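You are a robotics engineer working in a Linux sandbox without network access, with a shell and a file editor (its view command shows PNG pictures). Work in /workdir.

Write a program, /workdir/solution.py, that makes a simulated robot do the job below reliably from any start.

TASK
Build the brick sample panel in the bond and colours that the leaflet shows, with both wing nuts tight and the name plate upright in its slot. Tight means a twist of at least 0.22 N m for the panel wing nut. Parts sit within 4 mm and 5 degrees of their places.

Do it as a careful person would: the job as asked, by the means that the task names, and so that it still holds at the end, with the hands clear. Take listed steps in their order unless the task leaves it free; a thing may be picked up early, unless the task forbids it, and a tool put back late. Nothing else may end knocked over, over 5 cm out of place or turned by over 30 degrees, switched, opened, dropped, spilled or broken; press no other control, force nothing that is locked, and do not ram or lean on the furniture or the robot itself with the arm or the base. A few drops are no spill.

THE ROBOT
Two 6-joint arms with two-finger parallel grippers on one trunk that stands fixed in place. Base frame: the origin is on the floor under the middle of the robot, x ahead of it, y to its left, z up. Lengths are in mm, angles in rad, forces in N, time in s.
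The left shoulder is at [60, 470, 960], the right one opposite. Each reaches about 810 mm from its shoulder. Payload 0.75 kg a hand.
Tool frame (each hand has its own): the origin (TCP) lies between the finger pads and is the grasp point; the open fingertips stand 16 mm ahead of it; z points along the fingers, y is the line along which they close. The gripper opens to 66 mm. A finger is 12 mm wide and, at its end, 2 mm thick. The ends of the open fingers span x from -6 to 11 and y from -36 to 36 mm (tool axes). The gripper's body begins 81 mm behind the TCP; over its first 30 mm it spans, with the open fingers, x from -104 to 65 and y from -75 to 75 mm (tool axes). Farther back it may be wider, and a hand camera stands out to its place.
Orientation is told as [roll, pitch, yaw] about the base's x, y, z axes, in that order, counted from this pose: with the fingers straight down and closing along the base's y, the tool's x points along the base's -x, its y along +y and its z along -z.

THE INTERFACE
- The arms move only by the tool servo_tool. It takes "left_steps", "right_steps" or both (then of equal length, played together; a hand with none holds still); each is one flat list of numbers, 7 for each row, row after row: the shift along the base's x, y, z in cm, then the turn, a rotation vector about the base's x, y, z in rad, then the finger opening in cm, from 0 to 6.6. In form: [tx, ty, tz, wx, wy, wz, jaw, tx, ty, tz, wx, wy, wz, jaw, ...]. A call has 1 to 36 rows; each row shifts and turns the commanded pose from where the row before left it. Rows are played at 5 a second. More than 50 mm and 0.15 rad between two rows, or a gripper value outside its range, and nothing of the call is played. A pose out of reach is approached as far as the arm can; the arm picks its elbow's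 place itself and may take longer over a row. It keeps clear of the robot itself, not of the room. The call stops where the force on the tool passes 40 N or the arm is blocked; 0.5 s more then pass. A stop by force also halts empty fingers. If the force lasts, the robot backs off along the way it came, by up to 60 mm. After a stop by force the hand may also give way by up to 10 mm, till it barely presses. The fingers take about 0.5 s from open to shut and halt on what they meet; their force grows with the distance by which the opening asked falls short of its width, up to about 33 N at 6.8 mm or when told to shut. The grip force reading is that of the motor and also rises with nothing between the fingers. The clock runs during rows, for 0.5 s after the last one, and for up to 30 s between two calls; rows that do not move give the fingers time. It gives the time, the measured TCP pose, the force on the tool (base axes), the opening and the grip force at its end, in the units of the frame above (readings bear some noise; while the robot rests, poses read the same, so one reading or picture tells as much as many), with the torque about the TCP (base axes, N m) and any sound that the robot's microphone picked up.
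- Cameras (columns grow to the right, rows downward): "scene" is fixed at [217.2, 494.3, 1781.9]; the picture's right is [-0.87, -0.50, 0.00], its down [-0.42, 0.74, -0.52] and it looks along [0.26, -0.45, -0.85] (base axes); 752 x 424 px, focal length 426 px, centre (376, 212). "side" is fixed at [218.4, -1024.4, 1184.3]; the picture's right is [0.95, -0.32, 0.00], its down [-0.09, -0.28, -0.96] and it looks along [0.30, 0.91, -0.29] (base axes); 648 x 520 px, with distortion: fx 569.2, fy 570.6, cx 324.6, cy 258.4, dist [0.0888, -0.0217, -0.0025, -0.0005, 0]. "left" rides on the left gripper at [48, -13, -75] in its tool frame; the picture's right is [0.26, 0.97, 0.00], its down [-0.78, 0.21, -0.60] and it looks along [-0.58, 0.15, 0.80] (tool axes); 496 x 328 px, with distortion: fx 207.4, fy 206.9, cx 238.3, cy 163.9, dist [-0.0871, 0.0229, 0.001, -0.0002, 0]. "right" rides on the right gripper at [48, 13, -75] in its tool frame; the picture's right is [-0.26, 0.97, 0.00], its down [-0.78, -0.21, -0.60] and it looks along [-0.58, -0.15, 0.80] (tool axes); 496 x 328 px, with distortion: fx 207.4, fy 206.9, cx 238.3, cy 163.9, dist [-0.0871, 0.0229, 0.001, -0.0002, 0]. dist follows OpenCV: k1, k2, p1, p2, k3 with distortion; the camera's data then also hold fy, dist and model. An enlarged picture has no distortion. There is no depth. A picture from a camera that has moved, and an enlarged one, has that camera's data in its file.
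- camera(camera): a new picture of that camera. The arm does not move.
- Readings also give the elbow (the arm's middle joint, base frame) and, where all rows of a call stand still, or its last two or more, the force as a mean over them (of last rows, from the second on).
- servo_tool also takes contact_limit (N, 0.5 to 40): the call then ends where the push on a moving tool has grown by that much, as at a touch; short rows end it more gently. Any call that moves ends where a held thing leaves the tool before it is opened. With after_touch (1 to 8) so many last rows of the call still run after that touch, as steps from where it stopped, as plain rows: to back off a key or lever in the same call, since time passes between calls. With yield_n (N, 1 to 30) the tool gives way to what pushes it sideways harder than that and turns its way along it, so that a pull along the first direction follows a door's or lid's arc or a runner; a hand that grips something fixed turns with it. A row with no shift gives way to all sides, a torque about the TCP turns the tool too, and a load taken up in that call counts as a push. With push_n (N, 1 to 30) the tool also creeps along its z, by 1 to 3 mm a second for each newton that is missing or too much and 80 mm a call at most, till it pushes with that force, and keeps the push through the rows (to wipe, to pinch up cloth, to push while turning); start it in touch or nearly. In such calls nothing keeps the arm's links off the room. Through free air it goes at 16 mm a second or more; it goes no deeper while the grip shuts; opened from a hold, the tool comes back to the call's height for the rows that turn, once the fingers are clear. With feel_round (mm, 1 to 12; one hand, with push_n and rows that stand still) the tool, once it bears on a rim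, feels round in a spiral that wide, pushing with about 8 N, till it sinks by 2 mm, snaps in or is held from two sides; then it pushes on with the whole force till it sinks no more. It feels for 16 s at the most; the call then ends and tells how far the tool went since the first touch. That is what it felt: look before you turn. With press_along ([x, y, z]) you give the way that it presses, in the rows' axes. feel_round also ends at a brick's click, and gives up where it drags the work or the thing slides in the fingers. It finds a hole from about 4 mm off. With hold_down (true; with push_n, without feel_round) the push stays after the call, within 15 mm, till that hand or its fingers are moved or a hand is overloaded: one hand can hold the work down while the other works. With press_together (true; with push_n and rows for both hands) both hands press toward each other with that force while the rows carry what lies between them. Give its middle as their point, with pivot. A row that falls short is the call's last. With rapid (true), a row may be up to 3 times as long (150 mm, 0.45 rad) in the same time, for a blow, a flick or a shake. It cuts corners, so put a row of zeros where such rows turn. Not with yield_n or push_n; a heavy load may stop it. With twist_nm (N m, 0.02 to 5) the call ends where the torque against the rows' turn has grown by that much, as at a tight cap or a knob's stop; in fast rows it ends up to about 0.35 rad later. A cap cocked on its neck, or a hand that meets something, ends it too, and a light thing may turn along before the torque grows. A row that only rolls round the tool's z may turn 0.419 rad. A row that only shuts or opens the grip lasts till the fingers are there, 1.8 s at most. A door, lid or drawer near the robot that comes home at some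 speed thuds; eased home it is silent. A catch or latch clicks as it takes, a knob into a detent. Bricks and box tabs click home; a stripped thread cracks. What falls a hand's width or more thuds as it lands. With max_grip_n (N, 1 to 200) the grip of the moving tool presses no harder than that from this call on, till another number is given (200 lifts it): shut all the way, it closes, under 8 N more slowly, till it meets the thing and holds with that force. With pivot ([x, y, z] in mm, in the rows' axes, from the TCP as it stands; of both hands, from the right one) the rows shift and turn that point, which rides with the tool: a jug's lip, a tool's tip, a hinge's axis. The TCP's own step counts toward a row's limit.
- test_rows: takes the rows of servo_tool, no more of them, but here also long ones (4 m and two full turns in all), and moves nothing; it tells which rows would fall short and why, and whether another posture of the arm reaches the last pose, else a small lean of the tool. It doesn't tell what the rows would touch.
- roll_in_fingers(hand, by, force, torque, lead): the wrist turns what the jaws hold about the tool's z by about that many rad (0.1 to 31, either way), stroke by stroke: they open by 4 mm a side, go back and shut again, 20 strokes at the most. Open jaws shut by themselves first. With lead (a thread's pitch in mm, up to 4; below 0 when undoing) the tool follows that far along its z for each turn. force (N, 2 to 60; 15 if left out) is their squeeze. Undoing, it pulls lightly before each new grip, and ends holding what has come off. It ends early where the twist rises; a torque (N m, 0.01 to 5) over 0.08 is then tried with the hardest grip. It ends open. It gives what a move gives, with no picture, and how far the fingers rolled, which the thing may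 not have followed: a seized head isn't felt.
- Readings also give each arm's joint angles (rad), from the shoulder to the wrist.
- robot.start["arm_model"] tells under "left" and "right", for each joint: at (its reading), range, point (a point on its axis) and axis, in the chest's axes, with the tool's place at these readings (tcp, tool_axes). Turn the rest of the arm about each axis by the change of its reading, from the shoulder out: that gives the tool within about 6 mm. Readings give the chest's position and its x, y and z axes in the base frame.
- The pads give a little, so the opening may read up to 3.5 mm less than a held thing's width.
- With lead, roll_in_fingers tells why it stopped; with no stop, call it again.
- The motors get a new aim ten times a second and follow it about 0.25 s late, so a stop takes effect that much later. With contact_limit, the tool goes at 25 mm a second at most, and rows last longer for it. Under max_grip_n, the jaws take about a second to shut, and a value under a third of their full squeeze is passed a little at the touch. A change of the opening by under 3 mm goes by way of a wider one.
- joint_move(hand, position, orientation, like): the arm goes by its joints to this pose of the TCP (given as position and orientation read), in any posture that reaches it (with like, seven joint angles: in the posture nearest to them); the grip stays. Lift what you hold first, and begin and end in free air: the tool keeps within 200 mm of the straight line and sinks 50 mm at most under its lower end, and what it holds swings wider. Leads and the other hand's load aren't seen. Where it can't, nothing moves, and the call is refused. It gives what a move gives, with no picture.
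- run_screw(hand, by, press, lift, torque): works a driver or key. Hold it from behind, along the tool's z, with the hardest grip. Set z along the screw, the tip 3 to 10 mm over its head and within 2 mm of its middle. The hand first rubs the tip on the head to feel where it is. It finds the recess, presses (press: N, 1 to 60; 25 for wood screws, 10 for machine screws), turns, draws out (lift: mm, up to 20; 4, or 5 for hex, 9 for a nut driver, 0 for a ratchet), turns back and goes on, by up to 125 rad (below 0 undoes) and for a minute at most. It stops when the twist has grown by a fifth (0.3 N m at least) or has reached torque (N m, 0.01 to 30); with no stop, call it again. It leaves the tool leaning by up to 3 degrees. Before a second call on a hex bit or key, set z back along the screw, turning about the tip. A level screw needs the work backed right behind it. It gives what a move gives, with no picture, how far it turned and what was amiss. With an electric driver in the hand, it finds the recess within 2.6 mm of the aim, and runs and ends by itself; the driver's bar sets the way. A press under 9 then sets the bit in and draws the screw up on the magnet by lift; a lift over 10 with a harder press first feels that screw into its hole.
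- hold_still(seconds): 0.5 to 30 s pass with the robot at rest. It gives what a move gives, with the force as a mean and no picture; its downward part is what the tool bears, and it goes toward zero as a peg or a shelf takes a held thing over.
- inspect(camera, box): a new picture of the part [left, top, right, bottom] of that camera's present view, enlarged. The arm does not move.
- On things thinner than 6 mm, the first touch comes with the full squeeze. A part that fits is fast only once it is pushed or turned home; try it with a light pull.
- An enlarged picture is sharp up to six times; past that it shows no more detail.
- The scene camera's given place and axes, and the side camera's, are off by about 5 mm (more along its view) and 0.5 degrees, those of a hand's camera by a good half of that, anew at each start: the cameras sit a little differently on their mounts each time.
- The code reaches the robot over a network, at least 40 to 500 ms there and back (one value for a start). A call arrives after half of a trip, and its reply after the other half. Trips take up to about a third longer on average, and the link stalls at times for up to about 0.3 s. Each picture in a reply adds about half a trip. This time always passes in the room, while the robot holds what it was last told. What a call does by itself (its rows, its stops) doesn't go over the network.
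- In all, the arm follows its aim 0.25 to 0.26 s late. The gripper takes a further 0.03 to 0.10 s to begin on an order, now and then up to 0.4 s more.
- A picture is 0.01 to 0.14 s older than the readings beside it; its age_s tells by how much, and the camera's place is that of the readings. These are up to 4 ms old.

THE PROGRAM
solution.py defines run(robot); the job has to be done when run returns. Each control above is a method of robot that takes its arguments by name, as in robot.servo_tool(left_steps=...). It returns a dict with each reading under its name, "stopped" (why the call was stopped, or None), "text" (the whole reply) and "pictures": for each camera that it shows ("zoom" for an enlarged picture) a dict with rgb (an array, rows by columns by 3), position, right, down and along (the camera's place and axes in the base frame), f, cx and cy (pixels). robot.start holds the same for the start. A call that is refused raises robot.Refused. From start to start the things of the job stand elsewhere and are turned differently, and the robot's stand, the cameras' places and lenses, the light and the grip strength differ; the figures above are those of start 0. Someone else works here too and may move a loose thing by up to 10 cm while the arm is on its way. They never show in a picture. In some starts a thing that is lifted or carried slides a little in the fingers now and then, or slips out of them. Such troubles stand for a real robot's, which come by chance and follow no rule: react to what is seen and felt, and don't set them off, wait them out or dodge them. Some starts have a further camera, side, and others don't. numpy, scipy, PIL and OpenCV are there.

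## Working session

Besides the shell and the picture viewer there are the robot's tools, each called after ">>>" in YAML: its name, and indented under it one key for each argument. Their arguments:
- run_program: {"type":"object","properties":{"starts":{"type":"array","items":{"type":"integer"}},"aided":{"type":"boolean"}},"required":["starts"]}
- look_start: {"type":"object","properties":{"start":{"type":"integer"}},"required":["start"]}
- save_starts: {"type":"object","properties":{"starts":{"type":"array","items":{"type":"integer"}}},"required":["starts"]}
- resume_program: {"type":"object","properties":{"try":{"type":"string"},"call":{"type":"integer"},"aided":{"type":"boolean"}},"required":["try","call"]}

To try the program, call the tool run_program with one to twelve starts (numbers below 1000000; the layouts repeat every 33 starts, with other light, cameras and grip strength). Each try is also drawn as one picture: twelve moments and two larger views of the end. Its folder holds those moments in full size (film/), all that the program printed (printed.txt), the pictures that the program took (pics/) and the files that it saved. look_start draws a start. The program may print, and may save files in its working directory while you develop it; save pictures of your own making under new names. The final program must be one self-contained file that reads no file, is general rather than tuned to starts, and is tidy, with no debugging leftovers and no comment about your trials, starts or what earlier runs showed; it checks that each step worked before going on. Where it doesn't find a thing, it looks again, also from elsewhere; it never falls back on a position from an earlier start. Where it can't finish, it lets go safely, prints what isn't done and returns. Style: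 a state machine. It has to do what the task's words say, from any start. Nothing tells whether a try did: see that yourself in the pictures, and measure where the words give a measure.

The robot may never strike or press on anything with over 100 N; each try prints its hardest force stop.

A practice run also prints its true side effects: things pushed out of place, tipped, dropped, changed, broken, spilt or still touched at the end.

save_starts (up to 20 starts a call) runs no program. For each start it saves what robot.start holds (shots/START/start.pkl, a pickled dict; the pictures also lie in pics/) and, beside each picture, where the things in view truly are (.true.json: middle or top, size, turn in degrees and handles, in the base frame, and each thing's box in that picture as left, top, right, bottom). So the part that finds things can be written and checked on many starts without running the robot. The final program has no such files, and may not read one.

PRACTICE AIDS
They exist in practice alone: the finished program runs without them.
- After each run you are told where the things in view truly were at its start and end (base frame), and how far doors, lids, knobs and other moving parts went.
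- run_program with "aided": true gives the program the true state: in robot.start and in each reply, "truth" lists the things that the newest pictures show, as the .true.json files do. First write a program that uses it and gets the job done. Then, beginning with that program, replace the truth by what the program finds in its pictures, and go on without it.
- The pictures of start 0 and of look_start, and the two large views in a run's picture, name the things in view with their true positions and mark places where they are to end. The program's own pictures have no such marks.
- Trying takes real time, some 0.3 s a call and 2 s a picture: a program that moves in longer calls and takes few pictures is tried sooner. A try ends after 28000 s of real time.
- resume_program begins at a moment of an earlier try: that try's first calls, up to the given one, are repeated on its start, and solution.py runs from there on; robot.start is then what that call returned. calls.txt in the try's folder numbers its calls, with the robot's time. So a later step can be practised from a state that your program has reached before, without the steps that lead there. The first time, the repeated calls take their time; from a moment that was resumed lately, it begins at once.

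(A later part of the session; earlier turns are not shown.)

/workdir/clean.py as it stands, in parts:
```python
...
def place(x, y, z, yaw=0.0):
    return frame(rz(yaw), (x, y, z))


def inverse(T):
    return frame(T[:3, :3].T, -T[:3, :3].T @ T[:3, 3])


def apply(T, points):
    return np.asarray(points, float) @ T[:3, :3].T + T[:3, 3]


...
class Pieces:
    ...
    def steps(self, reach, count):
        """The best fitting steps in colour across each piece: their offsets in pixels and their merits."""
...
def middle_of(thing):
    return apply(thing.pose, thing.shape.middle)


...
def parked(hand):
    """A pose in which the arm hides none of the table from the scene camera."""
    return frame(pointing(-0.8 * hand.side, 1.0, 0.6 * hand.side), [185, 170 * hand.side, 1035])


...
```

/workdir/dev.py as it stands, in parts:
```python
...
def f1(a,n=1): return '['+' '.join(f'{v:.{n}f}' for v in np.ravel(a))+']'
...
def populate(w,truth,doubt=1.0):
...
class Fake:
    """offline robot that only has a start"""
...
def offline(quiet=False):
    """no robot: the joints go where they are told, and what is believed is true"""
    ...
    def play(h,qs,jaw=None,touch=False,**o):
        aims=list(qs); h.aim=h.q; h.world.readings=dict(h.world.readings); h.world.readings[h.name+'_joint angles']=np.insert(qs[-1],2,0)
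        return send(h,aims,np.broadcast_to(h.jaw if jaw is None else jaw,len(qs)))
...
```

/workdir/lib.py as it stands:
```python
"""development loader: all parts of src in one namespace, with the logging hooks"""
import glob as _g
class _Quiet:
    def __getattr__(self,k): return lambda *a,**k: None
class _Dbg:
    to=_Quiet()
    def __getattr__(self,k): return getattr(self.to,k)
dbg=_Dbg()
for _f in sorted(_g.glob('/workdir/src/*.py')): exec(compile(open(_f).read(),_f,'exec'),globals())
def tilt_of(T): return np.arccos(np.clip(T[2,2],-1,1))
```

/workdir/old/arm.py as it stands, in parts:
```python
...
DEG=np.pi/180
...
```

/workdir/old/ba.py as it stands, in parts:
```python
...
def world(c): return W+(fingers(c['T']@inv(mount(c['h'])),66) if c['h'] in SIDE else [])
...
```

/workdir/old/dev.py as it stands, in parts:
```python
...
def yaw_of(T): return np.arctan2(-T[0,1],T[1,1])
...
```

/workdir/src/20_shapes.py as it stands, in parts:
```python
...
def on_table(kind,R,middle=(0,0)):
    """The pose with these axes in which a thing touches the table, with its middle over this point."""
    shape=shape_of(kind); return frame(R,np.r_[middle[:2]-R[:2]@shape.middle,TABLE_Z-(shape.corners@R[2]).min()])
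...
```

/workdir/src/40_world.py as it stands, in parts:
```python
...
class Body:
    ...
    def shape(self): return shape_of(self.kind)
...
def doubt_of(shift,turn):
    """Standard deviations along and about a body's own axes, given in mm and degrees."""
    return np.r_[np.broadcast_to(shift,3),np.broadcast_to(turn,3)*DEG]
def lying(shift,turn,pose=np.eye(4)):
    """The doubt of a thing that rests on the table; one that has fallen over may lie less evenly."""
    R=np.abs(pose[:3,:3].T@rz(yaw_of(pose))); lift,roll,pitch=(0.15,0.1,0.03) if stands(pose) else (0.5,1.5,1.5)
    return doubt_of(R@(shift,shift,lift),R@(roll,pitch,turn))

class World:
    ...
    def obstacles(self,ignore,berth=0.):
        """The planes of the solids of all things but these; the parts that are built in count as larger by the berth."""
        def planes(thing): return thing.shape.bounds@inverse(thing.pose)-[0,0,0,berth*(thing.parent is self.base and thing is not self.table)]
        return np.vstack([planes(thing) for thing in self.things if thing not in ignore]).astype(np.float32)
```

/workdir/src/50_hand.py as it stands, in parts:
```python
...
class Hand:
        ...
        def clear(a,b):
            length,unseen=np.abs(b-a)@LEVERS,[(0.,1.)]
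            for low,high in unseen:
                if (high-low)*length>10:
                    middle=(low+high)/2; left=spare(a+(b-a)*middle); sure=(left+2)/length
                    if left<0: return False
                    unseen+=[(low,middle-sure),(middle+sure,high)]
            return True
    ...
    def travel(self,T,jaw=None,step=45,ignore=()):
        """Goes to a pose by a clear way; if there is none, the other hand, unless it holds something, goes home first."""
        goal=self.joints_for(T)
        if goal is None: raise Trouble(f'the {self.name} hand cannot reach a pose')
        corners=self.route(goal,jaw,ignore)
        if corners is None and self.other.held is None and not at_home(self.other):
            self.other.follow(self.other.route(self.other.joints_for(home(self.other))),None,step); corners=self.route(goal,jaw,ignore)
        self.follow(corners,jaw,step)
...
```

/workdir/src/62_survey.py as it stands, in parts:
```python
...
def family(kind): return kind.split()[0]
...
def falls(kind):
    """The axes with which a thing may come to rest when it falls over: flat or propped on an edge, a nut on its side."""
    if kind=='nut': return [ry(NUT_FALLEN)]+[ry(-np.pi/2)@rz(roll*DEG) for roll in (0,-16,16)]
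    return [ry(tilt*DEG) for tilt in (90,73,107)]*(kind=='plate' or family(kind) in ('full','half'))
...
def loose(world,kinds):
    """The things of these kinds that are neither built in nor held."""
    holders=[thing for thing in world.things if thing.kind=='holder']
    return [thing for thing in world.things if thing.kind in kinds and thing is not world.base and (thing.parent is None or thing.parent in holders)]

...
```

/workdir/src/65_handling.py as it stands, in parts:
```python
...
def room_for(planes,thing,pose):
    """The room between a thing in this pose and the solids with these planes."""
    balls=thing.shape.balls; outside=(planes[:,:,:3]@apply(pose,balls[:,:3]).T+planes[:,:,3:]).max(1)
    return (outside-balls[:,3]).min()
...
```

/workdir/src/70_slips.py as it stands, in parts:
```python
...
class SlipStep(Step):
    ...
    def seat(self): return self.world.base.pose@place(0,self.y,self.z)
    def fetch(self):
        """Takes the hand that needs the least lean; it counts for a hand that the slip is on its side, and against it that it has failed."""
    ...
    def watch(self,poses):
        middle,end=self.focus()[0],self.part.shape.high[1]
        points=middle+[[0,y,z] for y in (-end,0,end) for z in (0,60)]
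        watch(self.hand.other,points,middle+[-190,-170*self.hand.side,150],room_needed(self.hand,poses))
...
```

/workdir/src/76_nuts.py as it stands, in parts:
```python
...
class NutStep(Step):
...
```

```bash
cd /workdir; cat src/74_plate* src/76_nuts*; cat dev.py; cat t17.py
```

```text
# The name plate. The panel leaves no room for an upright hand, so the plate goes into the mouth of its slot
# leaning and with one corner first; the near finger then stands it up, and it drops in.
PLATE_DIP,FORK=4*DEG,14.
def plate_grips(hand,tilts,along,depth):
    return [top_grip(PLATE_HEIGHT,depth,-hand.side*tilt*DEG,-hand.side*camera_side,along*hand.side) for tilt in tilts for camera_side in (1,-1)]
def pick_from_holder(hand,plate):
    """Takes the plate with the least lean that reaches it, and draws it out along that lean."""
    for lean,upright in itertools.product(np.array([0,5,10,12,14,17])*DEG,plate_grips(hand,(30,25,35),36,10)):
        grip=turned(upright,ry(-lean),(PLATE_HEIGHT-6)*EZ); T=plate.pose@grip
        if hand.room_at([T,back(T,30),back(T,60),shifted(T,20*EZ)],jaw_for(plate,grip),[plate],0.3)>2:
            return pick(hand,plate,grip,[plate.pose[:3,:3]@[-(14+z)*np.tan(lean),0,z] for z in (2,18)])
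    raise Trouble('the name plate cannot be reached')
def find_foot(hand,plate):
    """Makes sure which long edge of a fallen plate is its foot: the one beside the blank strip."""
    middle=middle_of(plate); watch(hand,apply(plate.pose,plate.shape.corners),middle+[-110,0,200],[]); view=hand.world.look(hand.name,middle,150)
    def brightness(height):
        strip=list(itertools.product([-PLATE_THICK/2],range(-36,37),range(height-2,height+3)))
        return view.sample(view.project(hand.camera.pose,apply(plate.pose,strip))).mean()
    dbg.say('foot',brightness(9),brightness(37))
    if brightness(9)<brightness(37):
        pose=plate.pose@frame(rx(np.pi),PLATE_HEIGHT*EZ); plate.put(pose,lying(1.5,1,pose))

class PlateStep(Step):
    """The hand on the holder's side passes the plate to the other one, which reaches the slot better."""
    def __init__(self,world):
        super().__init__(world,'plate','the name plate'); self.lean=self.grip=None
    def seat(self): return self.world.base.pose@place(SLOT_X,0,FOOT_THICK)
    def leaning(self,lean,x,y,z,dip=0.):
        """The plate's pose when its near lower corner on the right is at x, y, z from the right end of the slot's mouth."""
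        return self.seat()@frame(ry(-lean)@rx(dip),(x,y-SLOT_LENGTH/2,z+SLOT_TOP-FOOT_THICK))@frame(p=(PLATE_THICK/2,PLATE_LENGTH/2,0))
    def at(self,x,y,z,dip): return self.leaning(self.lean,x,y,z,dip)@inverse(self.part.local)
    def corners(self):
        """The x, y and z of both near lower corners, in the same measure."""
        ends=[[-PLATE_THICK/2,y,0] for y in (-PLATE_LENGTH/2,PLATE_LENGTH/2)]
        return (apply(inverse(self.seat())@self.part.pose,ends)-[0,-SLOT_LENGTH/2,SLOT_TOP-FOOT_THICK]).T
    def least_lean(self,grip):
        for lean in np.arange(14,37,2)*DEG:
            poses=[self.leaning(lean,*at)@grip for at in ((2,6,25,PLATE_DIP),(2,6,-4,PLATE_DIP),(-4,-2,-6),(FORK/2-3+34*np.sin(lean),1,-5))]
            if self.hand.room_at(poses,FORK+4,[self.part])>3: return lean
        return np.inf
    def fetch(self):
        self.hand,self.part=self.world.hands['right'],self.stock()[0]; hand,giver,plate=self.hand,self.hand.other,self.part
        grips=sorted(plate_grips(hand,(20,15,25,30),28,13),key=self.least_lean)
        if stands(plate.pose): pick_from_holder(giver,plate)
        else: find_foot(giver if middle_of(plate)[1]>-100 else hand,plate); pick_flat(giver,plate,grips)
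        pass_on(giver,grips)
    def focus(self): return apply(self.seat(),[0,0,30]),170
    def fit(self):
        hand=self.hand; self.lean=self.least_lean(inverse(self.part.local)); dbg.say('lean',self.lean/DEG)
        if self.lean==np.inf: raise Trouble('the name plate cannot be set in with this grip')
        middle=apply(self.seat(),[0,0,25]); points=middle+[[0,y,z] for y in (-50,0,50) for z in (0,40)]
        watch(hand.other,points,middle+[-130,130,110],room_needed(hand,[self.at(2,6,z,PLATE_DIP) for z in (0,60,120)]))
        hand.travel(self.at(2,6,25,PLATE_DIP))
        for _ in range(3):
            self.part.loosen(pad_doubt(inverse(self.part.local),2,1.5)); self.look(); dbg.true(self.part,'hover')
            hand.settle(self.at(2,6,6,PLATE_DIP),tolerance=1,tries=3); self.look()
            if self.land(): return self.stand_up()
            hand.move(self.at(0,3,15,PLATE_DIP),step=6,touch=True)
        raise Trouble('the name plate does not go into its slot')
    def land(self):
        """Draws the low corner into the slot and against its end, and then lets the other corner down."""
        hand=self.hand
        hand.move(self.at(2,6,-3,PLATE_DIP),self.at(-4,6,-6,PLATE_DIP),step=3,touch=True); dbg.say('corner',self.corners()); dbg.state(hand)
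        hand.move(self.at(-4,-4,-6,PLATE_DIP),step=3,touch=True); dbg.say('slid',self.corners()); dbg.state(hand)
        hand.move(self.at(-4,-3,-7,-0.5*DEG),step=3,turn=0.02,touch=True); dbg.say('level',self.corners()); dbg.state(hand)
        self.part.loosen(pad_doubt(inverse(self.part.local),1,1.5)); self.look(); x,_,z=self.corners(); dbg.say('seen',self.corners()); dbg.true(self.part)
        return z.max()<0.3 and x.min()>-5
    def fork(self,x,jaw):
        """The tool's pose with the tip of the near pad at x from the near face of the plate in its place."""
        corner=np.array([TIP_X0 if self.grip[2,0]>0 else TIP_X1,0,TIP_Z]); R=(self.leaning(self.lean,0,0,0)@self.grip)[:3,:3]
        return tool_with(R,corner-np.sign(self.grip[0,1])*jaw/2*EY,apply(self.seat(),[x-PLATE_THICK/2,apply(self.grip,corner)[1],PLATE_HEIGHT-9]))
    def stand_up(self):
        hand=self.hand; self.grip=inverse(self.part.local); here=hand.pose; ahead=shifted(here,3*here[:3,1]*np.sign(here[0,1]))
        let_go(hand,self.seat(),doubt_of((1,1,2),(1.5,5,0.5)),self.world.base)
        hand.trace([here,ahead,ahead],[5,FORK,FORK])
        hand.move(self.fork(0,FORK),step=3,touch=True); dbg.say('miss',difference(self.fork(0,FORK),hand.pose)[:3])
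        hand.move(back(hand.pose,35),step=12,touch=True)
# A wing nut. No wrist gets above the rods, so a level hand swings round the rod, a quarter turn at a time,
# with the wings in turn along its fingers and across them.
SWING_LEAN,SWING,SWING_JAW,PITCH,MOST_STROKES=87*DEG,45*DEG,58.,1.25,50
TWIST,SOFT_GRIP,FULL_GRIP=0.3,16.,200.
def bend_wrist(hand,way,jaw):
    """Takes the wrist through its straight posture, in the free air near the hand's home."""
    if hand.wrist!=way:
        q=np.array([0.25,-0.25,2.05,0,0.3*hand.wrist,0]); hand.travel(hand.pose_at(q),jaw)
        hand.play(list(np.linspace(hand.q,hand.q*[1,1,1,1,-1,1],5)[1:]))
    if hand.wrist!=way: raise Trouble(f'the {hand.name} wrist does not bend over')
def rod_foot(hand): return apply(hand.world.base.pose,[0,hand.side*ROD_Y,0])
def facing(hand): return azimuth_to(hand,rod_foot(hand))
def at_wings(hand,swing,height):
    """The level tool round a nut whose underside is at this height, with its pads above the rod's tip."""
    foot=rod_foot(hand)
    return tool_with(pointing(facing(hand)+swing,SWING_LEAN),[FINGERTIP[0],0,-2],np.r_[foot[:2],max(height+22,foot[2]+ROD_TOP+9.5)])
def nut_grips(leans): return [tool_with(pointing(azimuth,lean*DEG),FINGERTIP-7*EZ,17*EZ) for lean in leans for azimuth in (0,np.pi)]
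def fallen_grips(nut):
    """Level grips across the wings of a nut that lies on its side, with the fingertips on the table; best from the wings' side."""
    grips,wings=[],apply(nut.pose,17*EZ)
    for lean,roll in itertools.product(np.array([45,38,30,15,0,-20])*DEG,(0,np.pi)):
        depth=(wings[2]-TABLE_Z+0.5-5.4*abs(np.sin(lean)))/np.cos(lean)
        grips.append(inverse(nut.pose)@tool_with(pointing(yaw_of(nut.pose),lean,roll),FINGERTIP-depth*EZ,wings))
    return grips
def hub_grips():
    return [top_grip(HUB_HEIGHT,HUB_HEIGHT-2-5.4*abs(np.sin(tilt)),tilt,side) for tilt in np.array([25,-25,40,-40,0])*DEG for side in (1,-1)]

class NutStep(Step):
    def __init__(self,world,name):
        super().__init__(world,'nut',f'the {name} wing nut'); self.hand=world.hands[name]; self.tight,self.idle_twists=False,[]
    def seat(self): return self.world.base.pose@place(0,self.hand.side*ROD_Y,course_floor(len(COURSES)))
    def focus(self): return rod_foot(self.hand)+ROD_TOP*EZ,90
    def height(self): return self.part.pose[2,3]-self.seat()[2,3]
    def fetch(self):
        nearest=min(self.stock(),key=lambda nut:norm(nut.pose[:3,3]-shoulder(self.hand.side)))
        grips=[grip for grip in nut_grips((48,52,42,36,30)) if self.swing_in(grip)>0]
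        self.part=fetch(self.hand,[nearest],grips,lambda hand:nut_grips((30,15,45,0))+hub_grips() if stands(nearest.pose) else fallen_grips(nearest))
    def on_rod(self,swing,z,grip=None):
        """The tool's pose when the nut in this grip, or the one that is held, is upright at z over the rod's tip."""
        tip=rod_foot(self.hand)+ROD_TOP*EZ; T=place(*tip+z*EZ)@(inverse(self.part.local) if grip is None else grip)
        return turned(T,rz(facing(self.hand)+swing-np.arctan2(T[1,2],T[0,2])),tip)
    def swing_in(self,grip):
        """How far to each side the hand can swing round the rod in this grip."""
        for swing in np.arange(30,5,-5)*DEG:
            poses=[self.on_rod(swing,z,grip) for z in (20,-8)]+[back(self.on_rod(-swing,-8,grip),distance) for distance in (0,45)]
            if self.hand.room_at(poses,54)>2: return swing
        return 0.
    def fit(self):
        self.start_on_rod(); self.run_down()
    def start_on_rod(self):
        world,hand,nut=self.world,self.hand,self.part; tip=rod_foot(hand)+ROD_TOP*EZ
        swing=self.swing_in(inverse(nut.local)); dbg.say('swing',swing/DEG)
        watch(hand.other,[tip,tip+30*EZ],tip+[-130,-170*hand.side,50],room_needed(hand,[self.on_rod(k*swing,z) for k in (-1,1) for z in (0,60)]))
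        hand.travel(self.on_rod(swing,20)); nut.loosen(pad_doubt(inverse(nut.local),2,5)); self.look(); dbg.say('nut',nut.pose[:3,3]-tip,tilt_of(nut.pose)/DEG,nut.match)
        for _ in range(4):
            hand.settle(self.on_rod(swing,4),[nut.local[:3,3]],0.7,3); self.look(); dbg.say('nut',nut.pose[:3,3]-tip,tilt_of(nut.pose)/DEG,nut.match); hand.settle(self.on_rod(swing,3),[nut.local[:3,3]],0.7,2)
            hand.move(self.on_rod(swing,-9),step=3,touch=True); nut.loosen(pad_doubt(inverse(nut.local),1,3)); self.look(); dbg.say('nut',nut.pose[:3,3]-tip,tilt_of(nut.pose)/DEG,nut.match)
            if nut.pose[2,3]<tip[2]-1.5 and norm(nut.pose[:2,3]-tip[:2])<2.5: break
        else: raise Trouble('the wing nut does not go on its rod')
        hand.move(self.on_rod(-swing,-9),touch=True); dbg.state(hand,'turned')
        let_go(hand,place(*tip-6*EZ,yaw_of(nut.pose)),doubt_of((0.3,0.3,1.5),(1,1,6)),world.base)
        hand.grip(54); hand.move(back(hand.pose,45),step=15,touch=True); self.look(); dbg.say('nut',nut.pose[:3,3]-tip,tilt_of(nut.pose)/DEG,nut.match)
    def run_down(self):
        """Spins the nut down till it stalls, and then turns it on slowly till its twist is felt."""
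        hand,nut=self.hand,self.part; stalled=self.tight=False
        hand.other.travel(home(hand.other)); bend_wrist(hand,-1,SWING_JAW)
        hand.travel(back(at_wings(hand,0,nut.pose[2,3]+5),60),SWING_JAW); self.find_nut(); hand.move(at_wings(hand,0,nut.pose[2,3]),step=20)
        for number in range(MOST_STROKES):
            if stalled:
                self.tight=self.tighten(); hand.grip(SWING_JAW,2,max_grip_n=FULL_GRIP); self.find_nut(); stalled=False
                if self.tight: break
            else:
                stalled=not self.spin(); hand.play([hand.q]*2+self.arc(SWING),SWING_JAW,max_grip_n=FULL_GRIP)
                if stalled or number%8==7:
                    lag=self.find_nut(); stalled=lag>10*DEG or stalled and self.height()<3
        hand.move(back(hand.pose,60),step=20); bend_wrist(hand,1,SWING_JAW)
    def swing(self): return wrap(np.arctan2(*self.hand.pose[1::-1,2])-facing(self.hand))
    def wings(self):
        """A swing at which the wings lie along the fingers."""
        return yaw_of(self.part.pose)+np.pi/2-facing(self.hand)
    def joints_at(self,swing): return self.hand.joints_for(at_wings(self.hand,swing,self.part.pose[2,3]))
    def arc(self,end,turn=0.135):
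        qs=list(map(self.joints_at,np.linspace(self.swing(),end,int(abs(end-self.swing())/turn)+2)[1:]))
        if any(q is None for q in qs): raise Trouble(f'the {self.hand.name} hand cannot swing round the rod')
        return qs
    def twist(self): return self.hand.reading('wrist_torque')[2]
    def note_turn(self,turn):
        self.part.put(self.part.pose@place(0,0,turn*PITCH/2/np.pi,turn),doubt_of((0.2,0.2,0.5),(0.3,0.3,5)),self.world.base)
    def spin(self):
        """One quick stroke; tells whether the nut has followed. Along the wings a soft grip limits the twist, across them the pads slip."""
        hand=self.hand; square=wrap(self.wings()-25*DEG,np.pi/2)+25*DEG; along=abs(wrap(self.wings()-square,np.pi))<np.pi/4
        if abs(self.swing()-min(square,SWING))>5*DEG: hand.play(self.arc(min(square,SWING)))
        dbg.say('start',self.swing()/DEG,square/DEG,along,(hand.pose-at_wings(hand,self.swing(),self.part.pose[2,3]))[:3,3],np.array(hand.reading('wrist_torque'))*100)
        aims=[hand.aim]*2+hand.aims(self.arc(-SWING))[0][1:]
        most=TWIST if along or self.height()>1.2 else TWIST/2
        why=hand.send(aims+aims[-1:],[0]*(len(aims)+1),twist_nm=most,max_grip_n=SOFT_GRIP if along else FULL_GRIP); dbg.state(hand,f'end at {self.swing()/DEG:.0f} {why}')
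        if hand.gap<1:
            self.find()
            raise Trouble(f'the fingers have missed {self.name}')
        self.note_turn(self.swing()-square); followed=not why and (hand.gap<WING_THICK-0.15 if along else hand.gap>33)
        if followed: self.idle_twists.append(self.twist())
        return followed
    def tighten(self):
        """One stroke in small steps, in which the squeeze, too, turns the nut onward; tells whether the nut's twist was felt."""
        hand=self.hand; step=8*DEG; idle=np.median(self.idle_twists or [0.15])
        wide=next((swing for swing in (55*DEG,50*DEG) if all(self.joints_at(k*(swing+DEG)) is not None for k in (-1,1))),SWING)
        wings=(self.wings()+wide-step)%np.pi-wide+step; start=min(wings,wide); along=wings-start<55*DEG
        hand.play(self.arc(start)); hand.grip(0,max_grip_n=SOFT_GRIP if along else FULL_GRIP); dbg.state(hand,f'tighten {wings/DEG:.0f} {start/DEG:.0f} {idle}')
        for swing in np.linspace(start,-wide,int((start+wide)/step)+2)[1:]:
            hand.play(self.arc(swing,0.05),touch=True); dbg.state(hand,f'at {self.swing()/DEG:.0f}')
            if self.twist()-idle>TWIST: break
        self.note_turn(self.swing()-start-(wings-start)*(hand.gap<WING_THICK+4))
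        return self.twist()-idle>TWIST
    def find_nut(self):
        """Looks at the nut on its rod; gives the angle by which it is not where the hand has turned it."""
        world,hand,nut=self.world,self.hand,self.part; yaw=yaw_of(nut.pose); doubt=doubt_of((0.2,0.2,0.8),(0.3,0.3,5))
        poses=[place(*rod_foot(hand)[:2],max(nut.pose[2,3],self.seat()[2,3]),yaw+turn) for turn in np.arange(0,180,15)*DEG]
        nut.put(poses[0],doubt/2,world.base); world.locate(nut,poses,doubt,{hand.name:world.picture(hand.name)})
        dbg.say('height',self.height(),'lag',wrap(yaw_of(nut.pose)-yaw,np.pi)/DEG,nut.match); dbg.true(nut)
        return abs(wrap(yaw_of(nut.pose)-yaw,np.pi))
    def check(self): return self.tight and self.height()<3.5
    def passable(self): return self.tight
    def mend(self): self.run_down()
import lib,pickle,time,glob,json,os,traceback
from lib import *
np.set_printoptions(precision=2,suppress=True,linewidth=220)
def f1(a,n=1): return '['+' '.join(f'{v:.{n}f}' for v in np.ravel(a))+']'
class Log:
    def __init__(s,n=0,pics=True): s.f=open('log.txt','w'); s.n=n; s.k=0; s.rec=[]; s.truth=None; s.t=0; s.pics=pics; s.t0=time.time(); s.pic=None; s.w=None
    def say(s,*a): print(f'#{s.n} {s.t:.0f}s',*[f1(x) if isinstance(x,np.ndarray) else round(x,2) if isinstance(x,float) else x for x in a],file=s.f,flush=True)
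    def called(s,w,c,a,r):
        s.n+=1; s.t=r.get('time',s.t); s.w=w
        if r.get('truth'): s.truth=r['truth']
        for p in r.get('pictures',{}).values(): s.pic=p
        extra=[l for l in r['text'].split('\n') if not l.startswith(('time','left_','right_','chest','pictures','truth','left joints','right joints','taken','stops so')) and 'an f, cx' not in l]
        if extra: s.say('TEXT',str(extra)[:260])
    def keep(s,w,name,view,tag=''):
        d=dict(view=view.__dict__|{'rgb':view.rgb.astype(np.uint8)},cam=name,tag=tag,eye=w.cameras[name].pose,scene=[(b.kind,b.pose) for b in w.bodies()],truth=s.truth,
            r={a:b for a,b in w.readings.items() if a not in('pictures','text','arm_model','truth')},n=s.n,load={h:w.hands[h].load for h in SIDE})
        pickle.dump(d,open(f'shot{s.k:03d}.pkl','wb')); s.k+=1; return s.k-1
    def fitted(s,n,size): s.fit=n,size
    def learning(s,w): s.start=w.mean
    def learnt(s,w,name,view,quality):
        start=s.start
        n,size=getattr(s,'fit',(0,0))
        k=s.keep(w,name,view); now=w.mean; B=[w.hands[h] for h in SIDE if h==name]+[t for t in w.things if t.parent in w.hands.values()]
        after=[b.pose for b in B]; w.mean=start; before=[b.pose for b in B]; w.mean=now
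        s.say('look',k,name,f'q{quality:.2f} n{n} x{size:.1f}',*[f"{getattr(b,'kind','hand')}{f1(difference(a,c)[:3])}{f1(difference(a,c)[3:]/DEG)}"+(f' m{b.match:.2f}' if getattr(b,'match',None) is not None else '') for b,a,c in zip(B,before,after)])
    def played(s,h,start,qs,direction,touch,why):
        s.rec.append(dict(h=h.name,start=start,goal=qs[-1],q=h.q,aim=h.aim,d=direction,touch=touch,why=why,load=h.load,n=len(qs),F=h.reading('force'),M=h.reading('wrist_torque'),lag=h.lag.copy()))
    def snap(s,w,name,at=None,span=None,tag=''): s.say('snap',s.keep(w,name,w.picture(name,None if at is None else np.array(at,float),span),tag),name,tag)
    def state(s,h,tag=''): s.say(tag,h.name,h.pose[:3,3],'q',f1(h.q,2),'F',f1(h.reading('force')),'M',f1(h.reading('wrist_torque'),2),'gap',h.gap,h.reading('gripper_force'))
    def true(s,thing,tag=''):
        c=apply(thing.pose,(thing.shape.low+thing.shape.high)/2); name={'full':'brick slip','half':'half brick slip','rail':'joint rail','plate':'name plate','nut':'panel wing nut'}[thing.kind.split()[0]]
        t=min([t for t in s.truth or [] if t['name']==name],key=lambda t:norm(t['centre']-c),default=None)
        s.say(tag,thing.kind,'est',c,f'yaw {yaw_of(thing.pose)/DEG:.1f} tilt {tilt_of(thing.pose)/DEG:.1f}',*(('| true',f1(t['centre'],0),wrap(t['yaw']+90,180),t['tilt']) if t and norm(t['centre']-c)<120 else ()))
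    def mark(s,obj,tag=''):
        w=getattr(obj,'world',obj); keep=w.robot,w.readings; w.robot=None; w.readings={a:b for a,b in w.readings.items() if a!='pictures'}
        pickle.dump(obj,open(f'state{s.n:04d}.pkl','wb')); w.robot,w.readings=keep; s.say('MARK',tag,f'real {time.time()-s.t0:.0f}s')
    def rated(s,*a): pass
    def trouble(s,job): s.say('TROUBLE',traceback.format_exc()[-700:])
    def close(s): pickle.dump(s.rec,open('rec.pkl','wb'))
def restore(robot,run,n):
    obj=pickle.load(open(glob.glob(f'/workdir/runs/{run}*/state{n:04d}.pkl')[0],'rb')); w=getattr(obj,'world',obj); w.robot=robot
    if 'left_position' in robot.start: w.readings=robot.start
    dbg.to.n=n; return obj
def session(robot,f):
    dbg.to=Log(); dbg.to.truth=robot.start.get('truth')
    try: f(robot)
    except Exception: dbg.say(traceback.format_exc()[-900:]); dbg.to.w and dbg.mark(dbg.to.w,'crash')
    finally: dbg.close()
def populate(w,truth,doubt=1.0):
    pl=[t for t in truth if t['name']=='name plate'][0]['centre']; B=place(pl[0]-20,pl[1]-335,740)
    w.base=w.add('base',B,lying(0.3,0.03)); w.table.parent,w.table.offset=w.base,np.eye(4); w.add('leaflet',place(35,-290,0),lying(15,2),w.base); rank={}
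    for t in sorted(truth,key=lambda t:t['centre'][0]):
        T=place(*t['centre'][:2],740,wrap(np.radians(t['yaw']+90),np.pi)); left=t['centre'][1]>0; d=lying(0.4*doubt,0.35*doubt)
        if t['name']=='brick slip':
            k=rank[left]=rank.get(left,-1)+1; w.add('full '+(['buff','brown','brown'],['brown','red','brown'])[left][k],T,d)
        if t['name']=='half brick slip': w.add('half '+('red' if left else 'buff'),T,d)
        if t['name']=='joint rail': w.add('rail',T,d)
        if t['name']=='name plate': w.add('plate',frame(p=HOLDER_FLOOR*EZ),doubt_of((0.4,0.7,0.2),(0.1,2,0.4)),w.add('holder',T,d))
        if t['name']=='panel wing nut': w.add('nut',T,d)
def begin(robot):
    w=World(robot); populate(w,robot.start['truth'])
    for h in w.hands.values(): w.learn(h.name,w.lenses[h.name],h.fingers)
    for n in w.lenses: w.learn(n,w.lenses[n])
    for h in w.hands.values(): h.take_over()
    return w,w.hands['left'],w.hands['right']
def last(k=-1): return sorted(glob.glob('/workdir/runs/*'))[k]
def rundir(run): return last() if run=='-' else glob.glob(f'/workdir/runs/{run}*')[0]
def load(run,i):
    d=pickle.load(open(f'{rundir(run)}/shot{i:03d}.pkl','rb')); v=View.__new__(View); v.__dict__.update(d['view']); v.rgb=v.rgb.astype(np.float32); d['view']=v; return d
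def draw(view,eye,scene,scale=1.5,edges=True,gain=1,black=False):
    im=cv2.resize(np.clip(view.rgb[:,:,::-1]*gain,0,255).astype(np.uint8),None,fx=scale,fy=scale,interpolation=cv2.INTER_CUBIC if scale>1 else cv2.INTER_AREA)
    if edges:
        p=Pieces(view,eye,scene,range(len(scene)))
        if len(p):
            for n,h,k in zip(p.middle,p.half,matches(*p.steps(4,3))):
                a,b=[tuple((((view.pixel(n+s*h*0.6)+0.5)*scale-0.5)*16).astype(int)) for s in (-1,1)]
                cv2.line(im,a,b,(0,255,0) if k>0.25 else (255,0,255),1,cv2.LINE_AA,4)
    if black:
        px=np.mgrid[2:view.size[0]:6,2:view.size[1]:6].reshape(2,-1).T; k=cast(scene,eye[:3,3],view.rays(eye,px))[1]
        for kind,col in (('black',(0,128,255)),('paper',(255,128,0))):
            for q in px[k==PAINT[kind]]: cv2.circle(im,tuple((q*scale).astype(int)),1,col,-1)
    return im
class Fake:
    """offline robot that only has a start"""
    def __init__(s,n): s.start=pickle.load(open(f'/workdir/shots/{n}/start.pkl','rb')); s.truth=[]; seen=set(); [ (s.truth.append(t),seen.add(str(t['centre']))) for f in sorted(glob.glob(f'/workdir/shots/{n}/pics/*.true.json')) for t in json.load(open(f))['things'] if str(t['centre']) not in seen]

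def offline(quiet=False):
    """no robot: the joints go where they are told, and what is believed is true"""
    class Off(Log):
        def __init__(s): s.n=0; s.t=0; s.truth=None; s.rec=[]; s.w=None; s.looks=0
        def say(s,*a):
            if not quiet: print(f'{s.t:.0f}s',*[f1(x) if isinstance(x,np.ndarray) else round(x,2) if isinstance(x,float) else x for x in a])
        def mark(s,*a): pass
        def snap(s,*a,**k): pass
        def true(s,*a): pass
        def state(s,*a): pass
        def trouble(s,job): print(traceback.format_exc()[-700:])
        def close(s): pass
    dbg.to=Off()
    def send(h,aims,jaws,**o):
        r=h.world.readings=dict(h.world.readings); dbg.to.t+=0.7+0.2*len(h.rows(aims,jaws)); r['time']+=1; h.aim,h.jaw=aims[-1],jaws[-1]; gap=h.jaw; dbg.to.w=h.world
        for t in h.world.things:
            if t.kind.split()[0] in MASS:
                T=inverse(t.pose)@h.pose; line=apply(T,FINGERTIP-4*EZ+np.arange(-35,35,0.25)[:,None]*EY)
                inside=((line>t.shape.low)&(line<t.shape.high)).all(1)
                if inside[90:190].any(): gap=max(gap,inside.sum()/4,20 if t.kind[:4]=='half' else 0)
        r[h.name+'_finger_gap']=gap
    def play(h,qs,jaw=None,touch=False,**o):
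        aims=list(qs); h.aim=h.q; h.world.readings=dict(h.world.readings); h.world.readings[h.name+'_joint angles']=np.insert(qs[-1],2,0)
        return send(h,aims,np.broadcast_to(h.jaw if jaw is None else jaw,len(qs)))
    def learn(w,*a,**k):
        dbg.to.looks+=1
        for t in w.things: t.match=0.7
        return 0.7
    def locate(w,thing,poses,doubt,views): thing.match=0.7
    lib.hue_of=lambda *a:None
    lib.resize=lambda *a:False
    World.locate=locate
    Hand.come_to_rest=lambda h:None
    Hand.send,Hand.play,Hand.take_over,World.learn,World.picture=send,play,lambda h:None,learn,lambda *a,**k:None
def fake_world(n):
    r=Fake(n); w=World(r); populate(w,r.truth); return w,w.hands['left'],w.hands['right']

def ld(run,i):
    d=pickle.load(open(f'/workdir/runs/{run}/shot{i:03d}.pkl','rb')); v=View.__new__(View); v.__dict__.update(d['view']); v.rgb=v.rgb.astype(np.float32); d['view']=v; return d
from dev import *
import sys,io,contextlib
offline(True)
def spin(s):
    s.hand.play(s.arc(SWING)); s.hand.play(s.arc(-SWING)); s.part.put(s.seat(),doubt_of(0.2,0.2),s.world.base); return False
def tighten(s): s.hand.play(s.arc(-SWING)); return True
NutStep.spin,NutStep.tighten=spin,tighten
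said=[]
dbg.to.say=lambda *a: said.append(a)
for n in map(int,sys.argv[1:]):
    t0=time.time(); dbg.to.t=0; dbg.to.looks=0; said.clear()
    r=Fake(n); r.Refused=KeyError; job=Job(r); w=job.world; populate(w,r.truth)
    if len(loose(w,['nut']))<2: w.add('nut',place(672,292,740,0.6) if n%2 else place(530,450,740,-0.6),lying(1,1))
    Job.survey=lambda j:j.choose; Job.start=lambda j:j.choose
    print('=====',n,dict(missing(w)),w.base.pose[:2,3]); job.run()
    print(f'sim {dbg.to.t:.0f} looks {dbg.to.looks} cpu {time.time()-t0:.0f} picks',sum(a[0]=='pick' for a in said),[a[1] for a in said if a[0]=='pick' and (a[1]=='DRAW' or a[-1]>4)],flush=True)
```

```bash
cd /workdir; cat lib.py; cat sol_full.py; cat > t40.py <<'E'
from dev import *
import sys
offline(True)
said=[]
dbg.to.say=lambda *a: said.append(a)
def spin(s):
    s.hand.play(s.arc(SWING)); s.hand.play(s.arc(-SWING)); s.part.put(s.seat(),doubt_of(0.2,0.2),s.world.base); return False
def tighten(s): s.hand.play(s.arc(-SWING)); return True
NutStep.spin,NutStep.tighten=spin,tighten
kind=sys.argv[1]
for seed in map(int,sys.argv[2:]):
    rnd=np.random.default_rng(seed); n=int(rnd.integers(0,20)); t0=time.time(); dbg.to.t=0; said.clear()
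    r=Fake(n); r.Refused=KeyError; job=Job(r); w=job.world; populate(w,r.truth)
    if len(loose(w,['nut']))<2: w.add('nut',place(672,292,740,0.6),lying(1,1))
    idx=[i for i,s in enumerate(job.steps) if family(s.kind)==kind]; i=int(rnd.choice(idx))
    for s in job.steps[:i]: loose(w,[s.kind])[0].put(s.seat(),doubt_of(0.3,0.3),w.base)
    step=job.steps[i]; thing=loose(w,[step.kind])[0]
    if kind=='nut':
        for t in loose(w,['nut'])[1:]: w.things.remove(t)
    planes=w.obstacles([thing,w.table]); edge=apply(w.table.pose,w.table.shape.low)[0]
    for _ in range(2000):
        pose=on_table(thing.kind,rz(rnd.uniform(-np.pi,np.pi) if kind in('nut','plate') else rnd.uniform(-1.5,1.5))@falls(thing.kind)[0],np.array([rnd.uniform(edge+30,w.base.pose[0,3]-60),rnd.uniform(-350,350)]))
        if room_for(planes,thing,pose)>0: break
    thing.put(pose,lying(1,1,pose))
    for h in w.hands.values(): h.travel(parked(h),0) if h.name=='right' else None
    w.hands['left'].travel(parked(w.hands['left']),0)
    lib.find_foot=lambda hand,plate: watch(hand,apply(plate.pose,plate.shape.corners),middle_of(plate)+[-110,0,200],[])
    head=f'{seed} layout {n} step {i} at {f1(middle_of(thing)[:2],0)} yaw {yaw_of(pose)/DEG:.0f} room {room_for(planes,thing,pose):.0f}:'
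    try: step.fetch(); step.fit(); res='OK'
    except Trouble as e: res='TROUBLE '+str(e)
    except Exception: res=traceback.format_exc()[-600:]
    print(head,res,f'sim {dbg.to.t:.0f} cpu {time.time()-t0:.0f}',[(a[1],a[2]) for a in said if a[0]=='pick'],[f1(a[1],0) for a in said if a[0]=='meeting'],flush=True)
E
(OMP_NUM_THREADS=1 timeout 500 python3 t40.py plate $(seq 1 16) > /tmp/a.txt 2>&1 &  OMP_NUM_THREADS=1 timeout 500 python3 t40.py nut $(seq 1 16) > /tmp/b.txt 2>&1; wait); cat /tmp/a.txt /tmp/b.txt
```

```text
"""development loader: all parts of src in one namespace, with the logging hooks"""
import glob as _g
class _Quiet:
    def __getattr__(self,k): return lambda *a,**k: None
class _Dbg:
    to=_Quiet()
    def __getattr__(self,k): return getattr(self.to,k)
dbg=_Dbg()
for _f in sorted(_g.glob('/workdir/src/*.py')): exec(compile(open(_f).read(),_f,'exec'),globals())
def tilt_of(T): return np.arccos(np.clip(T[2,2],-1,1))
import sys; sys.path.insert(0,'/workdir')
from dev import *
def run(robot): session(robot,test)
def test(robot): Job(robot).run()
1 layout 9 step 14 at [359 314] yaw 162 room 153: TROUBLE the plate is not between the fingers sim 18 cpu 1 [('plate', 'left')] []
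2 layout 16 step 14 at [496 -218] yaw 36 room 17: TROUBLE the plate is not between the fingers sim 18 cpu 1 [('plate', 'right')] []
3 layout 16 step 14 at [427 -15] yaw -146 room 88: TROUBLE the plate is not between the fingers sim 21 cpu 1 [('plate', 'right')] []
4 layout 14 step 14 at [413 211] yaw 39 room 99: OK sim 53 cpu 1 [('plate', 'left')] ['[450 0 950]']
5 layout 13 step 14 at [446 -150] yaw 111 room 60: TROUBLE the plate is not between the fingers sim 18 cpu 1 [('plate', 'right')] []
6 layout 8 step 14 at [412 -88] yaw -56 room 95: TROUBLE the plate is not between the fingers sim 24 cpu 1 [('plate', 'right')] []
7 layout 18 step 14 at [507 -192] yaw 143 room 6: TROUBLE the plate is not between the fingers sim 18 cpu 1 [('plate', 'right')] []
8 layout 14 step 14 at [400 202] yaw 175 room 133: TROUBLE the plate is not between the fingers sim 18 cpu 1 [('plate', 'left')] []
9 layout 8 step 14 at [467 194] yaw -77 room 40: OK sim 54 cpu 1 [('plate', 'left')] ['[450 0 950]']
10 layout 15 step 14 at [357 132] yaw 5 room 160: TROUBLE the plate is not between the fingers sim 17 cpu 1 [('plate', 'left')] []
11 layout 2 step 14 at [466 -330] yaw -0 room 70: TROUBLE the plate is not between the fingers sim 18 cpu 1 [('plate', 'right')] []
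12 layout 12 step 14 at [369 -224] yaw 161 room 153: TROUBLE the plate is not between the fingers sim 19 cpu 1 [('plate', 'right')] []
13 layout 17 step 14 at [589 339] yaw -179 room 30: TROUBLE the plate is not between the fingers sim 18 cpu 1 [('plate', 'left')] []
14 layout 3 step 14 at [490 252] yaw -50 room 28: TROUBLE the plate is not between the fingers sim 18 cpu 1 [('plate', 'left')] []
15 layout 18 step 14 at [406 -319] yaw 114 room 100: TROUBLE the plate is not between the fingers sim 18 cpu 1 [('plate', 'right')] []
16 layout 10 step 14 at [347 -106] yaw -25 room 137: TROUBLE the plate is not between the fingers sim 21 cpu 1 [('plate', 'left')] []
1 layout 9 step 16 at [359 314] yaw 162 room 174: OK sim 83 cpu 0 [('nut', 'left'), ('nut', 'left')] []
2 layout 16 step 15 at [516 -286] yaw -73 room 23: OK sim 82 cpu 1 [('nut', 'right'), ('nut', 'right')] []
3 layout 16 step 15 at [513 58] yaw -95 room 26: OK sim 88 cpu 2 [('nut', 'left'), ('nut', 'right')] []
4 layout 14 step 16 at [554 -293] yaw 4 room 24: OK sim 85 cpu 1 [('nut', 'right'), ('nut', 'left')] []
5 layout 13 step 16 at [446 -150] yaw 111 room 93: OK sim 86 cpu 1 [('nut', 'right'), ('nut', 'left')] []
6 layout 8 step 16 at [412 -88] yaw -56 room 128: OK sim 83 cpu 1 [('nut', 'right'), ('nut', 'left')] []
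7 layout 18 step 16 at [507 -192] yaw 143 room 35: OK sim 104 cpu 2 [('nut', 'right'), ('nut', 'left'), ('nut', 'left')] []
8 layout 14 step 15 at [400 202] yaw 175 room 148: OK sim 110 cpu 3 [('nut', 'left'), ('nut', 'right'), ('nut', 'right')] []
9 layout 8 step 16 at [467 194] yaw -77 room 72: OK sim 87 cpu 1 [('nut', 'left'), ('nut', 'left')] []
10 layout 15 step 16 at [520 -246] yaw -105 room 19: OK sim 122 cpu 6 [('nut', 'right'), ('nut', 'right'), ('nut', 'left'), ('nut', 'left')] []
11 layout 2 step 15 at [466 -330] yaw -0 room 82: OK sim 83 cpu 0 [('nut', 'right'), ('nut', 'right')] []
12 layout 12 step 15 at [369 -224] yaw 161 room 175: OK sim 84 cpu 1 [('nut', 'right'), ('nut', 'right')] []
13 layout 17 step 16 at [566 -167] yaw 128 room 25: OK sim 102 cpu 1 [('nut', 'right'), ('nut', 'left'), ('nut', 'left')] []
14 layout 3 step 16 at [490 252] yaw -50 room 50: OK sim 88 cpu 1 [('nut', 'left'), ('nut', 'left')] []
15 layout 18 step 16 at [406 -319] yaw 114 room 133: OK sim 86 cpu 1 [('nut', 'right'), ('nut', 'left')] []
16 layout 10 step 16 at [347 -106] yaw -25 room 161: OK sim 106 cpu 4 [('nut', 'right'), ('nut', 'right'), ('nut', 'left')] []
```

```bash
cd /workdir; python3 - <<'E'
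s=open('dev.py').read()
old=s[s.index("                T=inverse(t.pose)@h.pose; line="):s.index("        r[h.name+'_finger_gap']=gap")]
new='''              for at in (FINGERTIP-4*EZ,[TIP_X0,0,TIP_Z-1.5],[TIP_X1,0,TIP_Z-1.5]):
                T=inverse(t.pose)@h.pose; line=apply(T,at+np.arange(-35,35,0.25)[:,None]*EY)
                inside=((line>t.shape.low)&(line<t.shape.high)).all(1)
                if inside[90:190].any(): gap=max(gap,inside.sum()/4,20 if t.kind[:4]=='half' else 0); break
'''
open('dev.py','w').write(s.replace(old,new))
E
(OMP_NUM_THREADS=1 timeout 500 python3 t40.py plate $(seq 1 40) > /tmp/a.txt 2>&1 &  (OMP_NUM_THREADS=1 timeout 250 python3 t40.py full $(seq 1 14);OMP_NUM_THREADS=1 timeout 250 python3 t40.py half $(seq 1 14)) > /tmp/b.txt 2>&1; wait); cat /tmp/a.txt /tmp/b.txt
```

```text
1 layout 9 step 14 at [359 314] yaw 162 room 153: OK sim 52 cpu 1 [('plate', 'left')] ['[450 0 950]']
2 layout 16 step 14 at [496 -218] yaw 36 room 17: TROUBLE the name plate cannot be set in with this grip sim 50 cpu 1 [('plate', 'right'), ('plate', 'left')] ['[450 0 950]']
3 layout 16 step 14 at [427 -15] yaw -146 room 88: TROUBLE the name plate cannot be set in with this grip sim 60 cpu 1 [('plate', 'right'), ('plate', 'left')] ['[450 0 950]']
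4 layout 14 step 14 at [413 211] yaw 39 room 99: OK sim 53 cpu 1 [('plate', 'left')] ['[450 0 950]']
5 layout 13 step 14 at [446 -150] yaw 111 room 60: OK sim 66 cpu 1 [('plate', 'right'), ('plate', 'left')] ['[450 0 950]']
6 layout 8 step 14 at [412 -88] yaw -56 room 95: OK sim 78 cpu 1 [('plate', 'right'), ('plate', 'left')] ['[450 0 950]']
7 layout 18 step 14 at [507 -192] yaw 143 room 6: OK sim 69 cpu 1 [('plate', 'right'), ('plate', 'left')] ['[450 0 950]']
8 layout 14 step 14 at [400 202] yaw 175 room 133: OK sim 53 cpu 1 [('plate', 'left')] ['[450 0 950]']
9 layout 8 step 14 at [467 194] yaw -77 room 40: OK sim 54 cpu 1 [('plate', 'left')] ['[450 0 950]']
10 layout 15 step 14 at [357 132] yaw 5 room 160: OK sim 51 cpu 1 [('plate', 'left')] ['[450 0 950]']
11 layout 2 step 14 at [466 -330] yaw -0 room 70: OK sim 66 cpu 1 [('plate', 'right'), ('plate', 'left')] ['[450 0 950]']
12 layout 12 step 14 at [369 -224] yaw 161 room 153: OK sim 70 cpu 1 [('plate', 'right'), ('plate', 'left')] ['[450 0 950]']
13 layout 17 step 14 at [589 339] yaw -179 room 30: OK sim 58 cpu 1 [('plate', 'left')] ['[450 0 950]']
14 layout 3 step 14 at [490 252] yaw -50 room 28: OK sim 53 cpu 1 [('plate', 'left')] ['[450 0 950]']
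15 layout 18 step 14 at [406 -319] yaw 114 room 100: OK sim 67 cpu 1 [('plate', 'right'), ('plate', 'left')] ['[450 0 950]']
16 layout 10 step 14 at [347 -106] yaw -25 room 137: OK sim 64 cpu 1 [('plate', 'left')] ['[450 0 950]']
17 layout 14 step 14 at [456 -92] yaw -122 room 51: OK sim 76 cpu 1 [('plate', 'right'), ('plate', 'left')] ['[450 0 950]']
18 layout 17 step 14 at [441 -292] yaw 78 room 116: OK sim 69 cpu 1 [('plate', 'right'), ('plate', 'left')] ['[450 0 950]']
19 layout 11 step 14 at [389 -308] yaw 153 room 129: OK sim 70 cpu 1 [('plate', 'right'), ('plate', 'left')] ['[450 0 950]']
20 layout 17 step 14 at [404 16] yaw -14 room 173: OK sim 55 cpu 1 [('plate', 'left')] ['[450 0 950]']
21 layout 6 step 14 at [492 -288] yaw 38 room 37: OK sim 66 cpu 1 [('plate', 'right'), ('plate', 'left')] ['[450 0 950]']
22 layout 15 step 14 at [346 107] yaw -108 room 122: OK sim 58 cpu 1 [('plate', 'left')] ['[450 0 950]']
23 layout 0 step 14 at [405 -270] yaw 51 room 153: OK sim 70 cpu 1 [('plate', 'right'), ('plate', 'left')] ['[450 0 950]']
24 layout 7 step 14 at [460 4] yaw -34 room 54: OK sim 60 cpu 1 [('DRAW', 'left'), ('plate', 'left')] ['[450 0 950]']
25 layout 10 step 14 at [376 -92] yaw -180 room 161: OK sim 74 cpu 1 [('plate', 'right'), ('plate', 'left')] ['[450 0 950]']
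26 layout 17 step 14 at [391 149] yaw -96 room 167: OK sim 58 cpu 1 [('plate', 'left')] ['[450 0 950]']
27 layout 0 step 14 at [403 -123] yaw -67 room 153: OK sim 80 cpu 1 [('plate', 'right'), ('plate', 'left')] ['[450 0 950]']
28 layout 13 step 14 at [505 -327] yaw 139 room 31: OK sim 69 cpu 1 [('plate', 'right'), ('plate', 'left')] ['[450 0 950]']
29 layout 18 step 14 at [447 -164] yaw 2 room 88: OK sim 64 cpu 1 [('plate', 'right'), ('plate', 'left')] ['[450 0 950]']
30 layout 2 step 14 at [347 65] yaw -26 room 136: OK sim 52 cpu 1 [('plate', 'left')] ['[450 0 950]']
31 layout 10 step 14 at [483 -19] yaw -156 room 36: OK sim 77 cpu 1 [('plate', 'right'), ('plate', 'left')] ['[450 0 950]']
32 layout 17 step 14 at [464 -124] yaw 26 room 105: OK sim 55 cpu 1 [('plate', 'left')] ['[450 0 900]']
33 layout 17 step 14 at [459 179] yaw 32 room 106: OK sim 56 cpu 1 [('plate', 'left')] ['[450 0 950]']
34 layout 1 step 14 at [432 106] yaw 134 room 128: OK sim 55 cpu 1 [('plate', 'left')] ['[450 0 950]']
35 layout 2 step 14 at [545 313] yaw -15 room 30: OK sim 53 cpu 1 [('plate', 'left')] ['[450 0 950]']
36 layout 7 step 14 at [445 25] yaw 66 room 61: OK sim 50 cpu 1 [('plate', 'left')] ['[450 0 950]']
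37 layout 3 step 14 at [341 142] yaw 58 room 118: OK sim 51 cpu 1 [('plate', 'left')] ['[450 0 950]']
38 layout 4 step 14 at [544 94] yaw -90 room 15: OK sim 70 cpu 1 [('plate', 'left'), ('plate', 'left')] ['[450 0 950]']
39 layout 19 step 14 at [357 -136] yaw 14 room 153: OK sim 49 cpu 1 [('plate', 'left')] ['[450 0 950]']
40 layout 11 step 14 at [546 -308] yaw 70 room 28: OK sim 66 cpu 1 [('plate', 'right'), ('plate', 'left')] ['[450 0 950]']
1 layout 9 step 7 at [433 -306] yaw 5 room 3: OK sim 70 cpu 1 [('full brown', 'right'), ('full brown', 'left')] ['[450 0 950]']
2 layout 16 step 1 at [558 339] yaw 6 room 3: TROUBLE no full brown can be reached sim 8 cpu 0 [] []
3 layout 16 step 0 at [338 312] yaw 13 room 8: TROUBLE there is no place to put the full brown down sim 34 cpu 1 [('full brown', 'left')] ['[450 0 950]']
4 layout 14 step 11 at [413 211] yaw 18 room 56: OK sim 62 cpu 1 [('full red', 'left'), ('full red', 'right')] ['[450 0 950]']
5 layout 13 step 8 at [380 -46] yaw 26 room 11: OK sim 81 cpu 1 [('full brown', 'right'), ('full brown', 'right')] ['[450 0 950]']
6 layout 8 step 7 at [350 256] yaw 7 room 15: TROUBLE the right hand finds no clear way sim 64 cpu 1 [('full brown', 'left'), ('full brown', 'left')] ['[450 0 950]']
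7 layout 18 step 7 at [335 -325] yaw 19 room 72: OK sim 69 cpu 1 [('full brown', 'right'), ('full brown', 'left')] ['[450 0 950]']
8 layout 14 step 1 at [326 305] yaw 38 room 8: OK sim 64 cpu 1 [('full brown', 'left'), ('full brown', 'right')] ['[450 0 950]']
9 layout 8 step 11 at [331 -44] yaw 72 room 59: TROUBLE the left hand finds no clear way sim 64 cpu 1 [('full red', 'right'), ('full red', 'right')] ['[450 0 950]']
10 layout 15 step 11 at [357 132] yaw 2 room 127: OK sim 62 cpu 1 [('full red', 'left'), ('full red', 'right')] ['[450 0 950]']
11 layout 2 step 0 at [331 347] yaw -58 room 5: TROUBLE the right hand finds no clear way sim 57 cpu 1 [('full brown', 'left'), ('full brown', 'left')] ['[450 0 950]']
12 layout 12 step 1 at [344 318] yaw -8 room 5: TROUBLE no full brown can be reached sim 8 cpu 1 [] []
13 layout 17 step 11 at [403 220] yaw 3 room 139: OK sim 63 cpu 1 [('full red', 'left'), ('full red', 'right')] ['[450 0 950]']
14 layout 3 step 8 at [340 103] yaw 42 room 32: OK sim 62 cpu 1 [('full brown', 'left'), ('full brown', 'right')] ['[450 0 950]']
1 layout 9 step 10 at [359 314] yaw 77 room 21: OK sim 67 cpu 1 [('half buff', 'left'), ('half buff', 'left')] ['[450 0 950]']
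2 layout 16 step 5 at [335 -143] yaw 9 room 23: OK sim 84 cpu 1 [('half red', 'right'), ('half red', 'right')] ['[450 0 950]']
3 layout 16 step 3 at [325 331] yaw -36 room 15: OK sim 72 cpu 1 [('half red', 'left'), ('half red', 'left')] ['[450 0 950]']
4 layout 14 step 12 at [413 211] yaw 18 room 73: OK sim 62 cpu 1 [('half buff', 'left'), ('half buff', 'right')] ['[450 0 950]']
5 layout 13 step 12 at [446 -150] yaw 53 room 26: OK sim 70 cpu 1 [('half buff', 'right'), ('half buff', 'right')] ['[450 0 950]']
6 layout 8 step 10 at [412 -88] yaw -27 room 44: OK sim 72 cpu 1 [('half buff', 'right'), ('half buff', 'left')] ['[450 0 950]']
7 layout 18 step 10 at [390 -172] yaw -34 room 96: OK sim 61 cpu 1 [('half buff', 'right'), ('half buff', 'left')] ['[450 0 950]']
8 layout 14 step 5 at [350 -15] yaw -22 room 2: OK sim 84 cpu 1 [('half red', 'right'), ('half red', 'right')] ['[450 0 950]']
9 layout 8 step 12 at [331 -44] yaw 72 room 107: OK sim 76 cpu 1 [('half buff', 'right'), ('half buff', 'right')] ['[450 0 950]']
10 layout 15 step 12 at [357 132] yaw 2 room 127: OK sim 62 cpu 1 [('half buff', 'left'), ('half buff', 'right')] ['[450 0 950]']
11 layout 2 step 3 at [357 202] yaw -39 room 2: OK sim 71 cpu 1 [('half red', 'left'), ('half red', 'left')] ['[450 0 950]']
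12 layout 12 step 5 at [548 310] yaw -48 room 7: OK sim 74 cpu 1 [('half red', 'left'), ('half red', 'right')] ['[450 0 950]']
13 layout 17 step 12 at [589 339] yaw -85 room 20: OK sim 71 cpu 1 [('half buff', 'left'), ('half buff', 'right')] ['[450 0 950]']
14 layout 3 step 12 at [490 252] yaw -24 room 5: OK sim 64 cpu 1 [('half buff', 'left'), ('half buff', 'right')] ['[450 0 950]']
```

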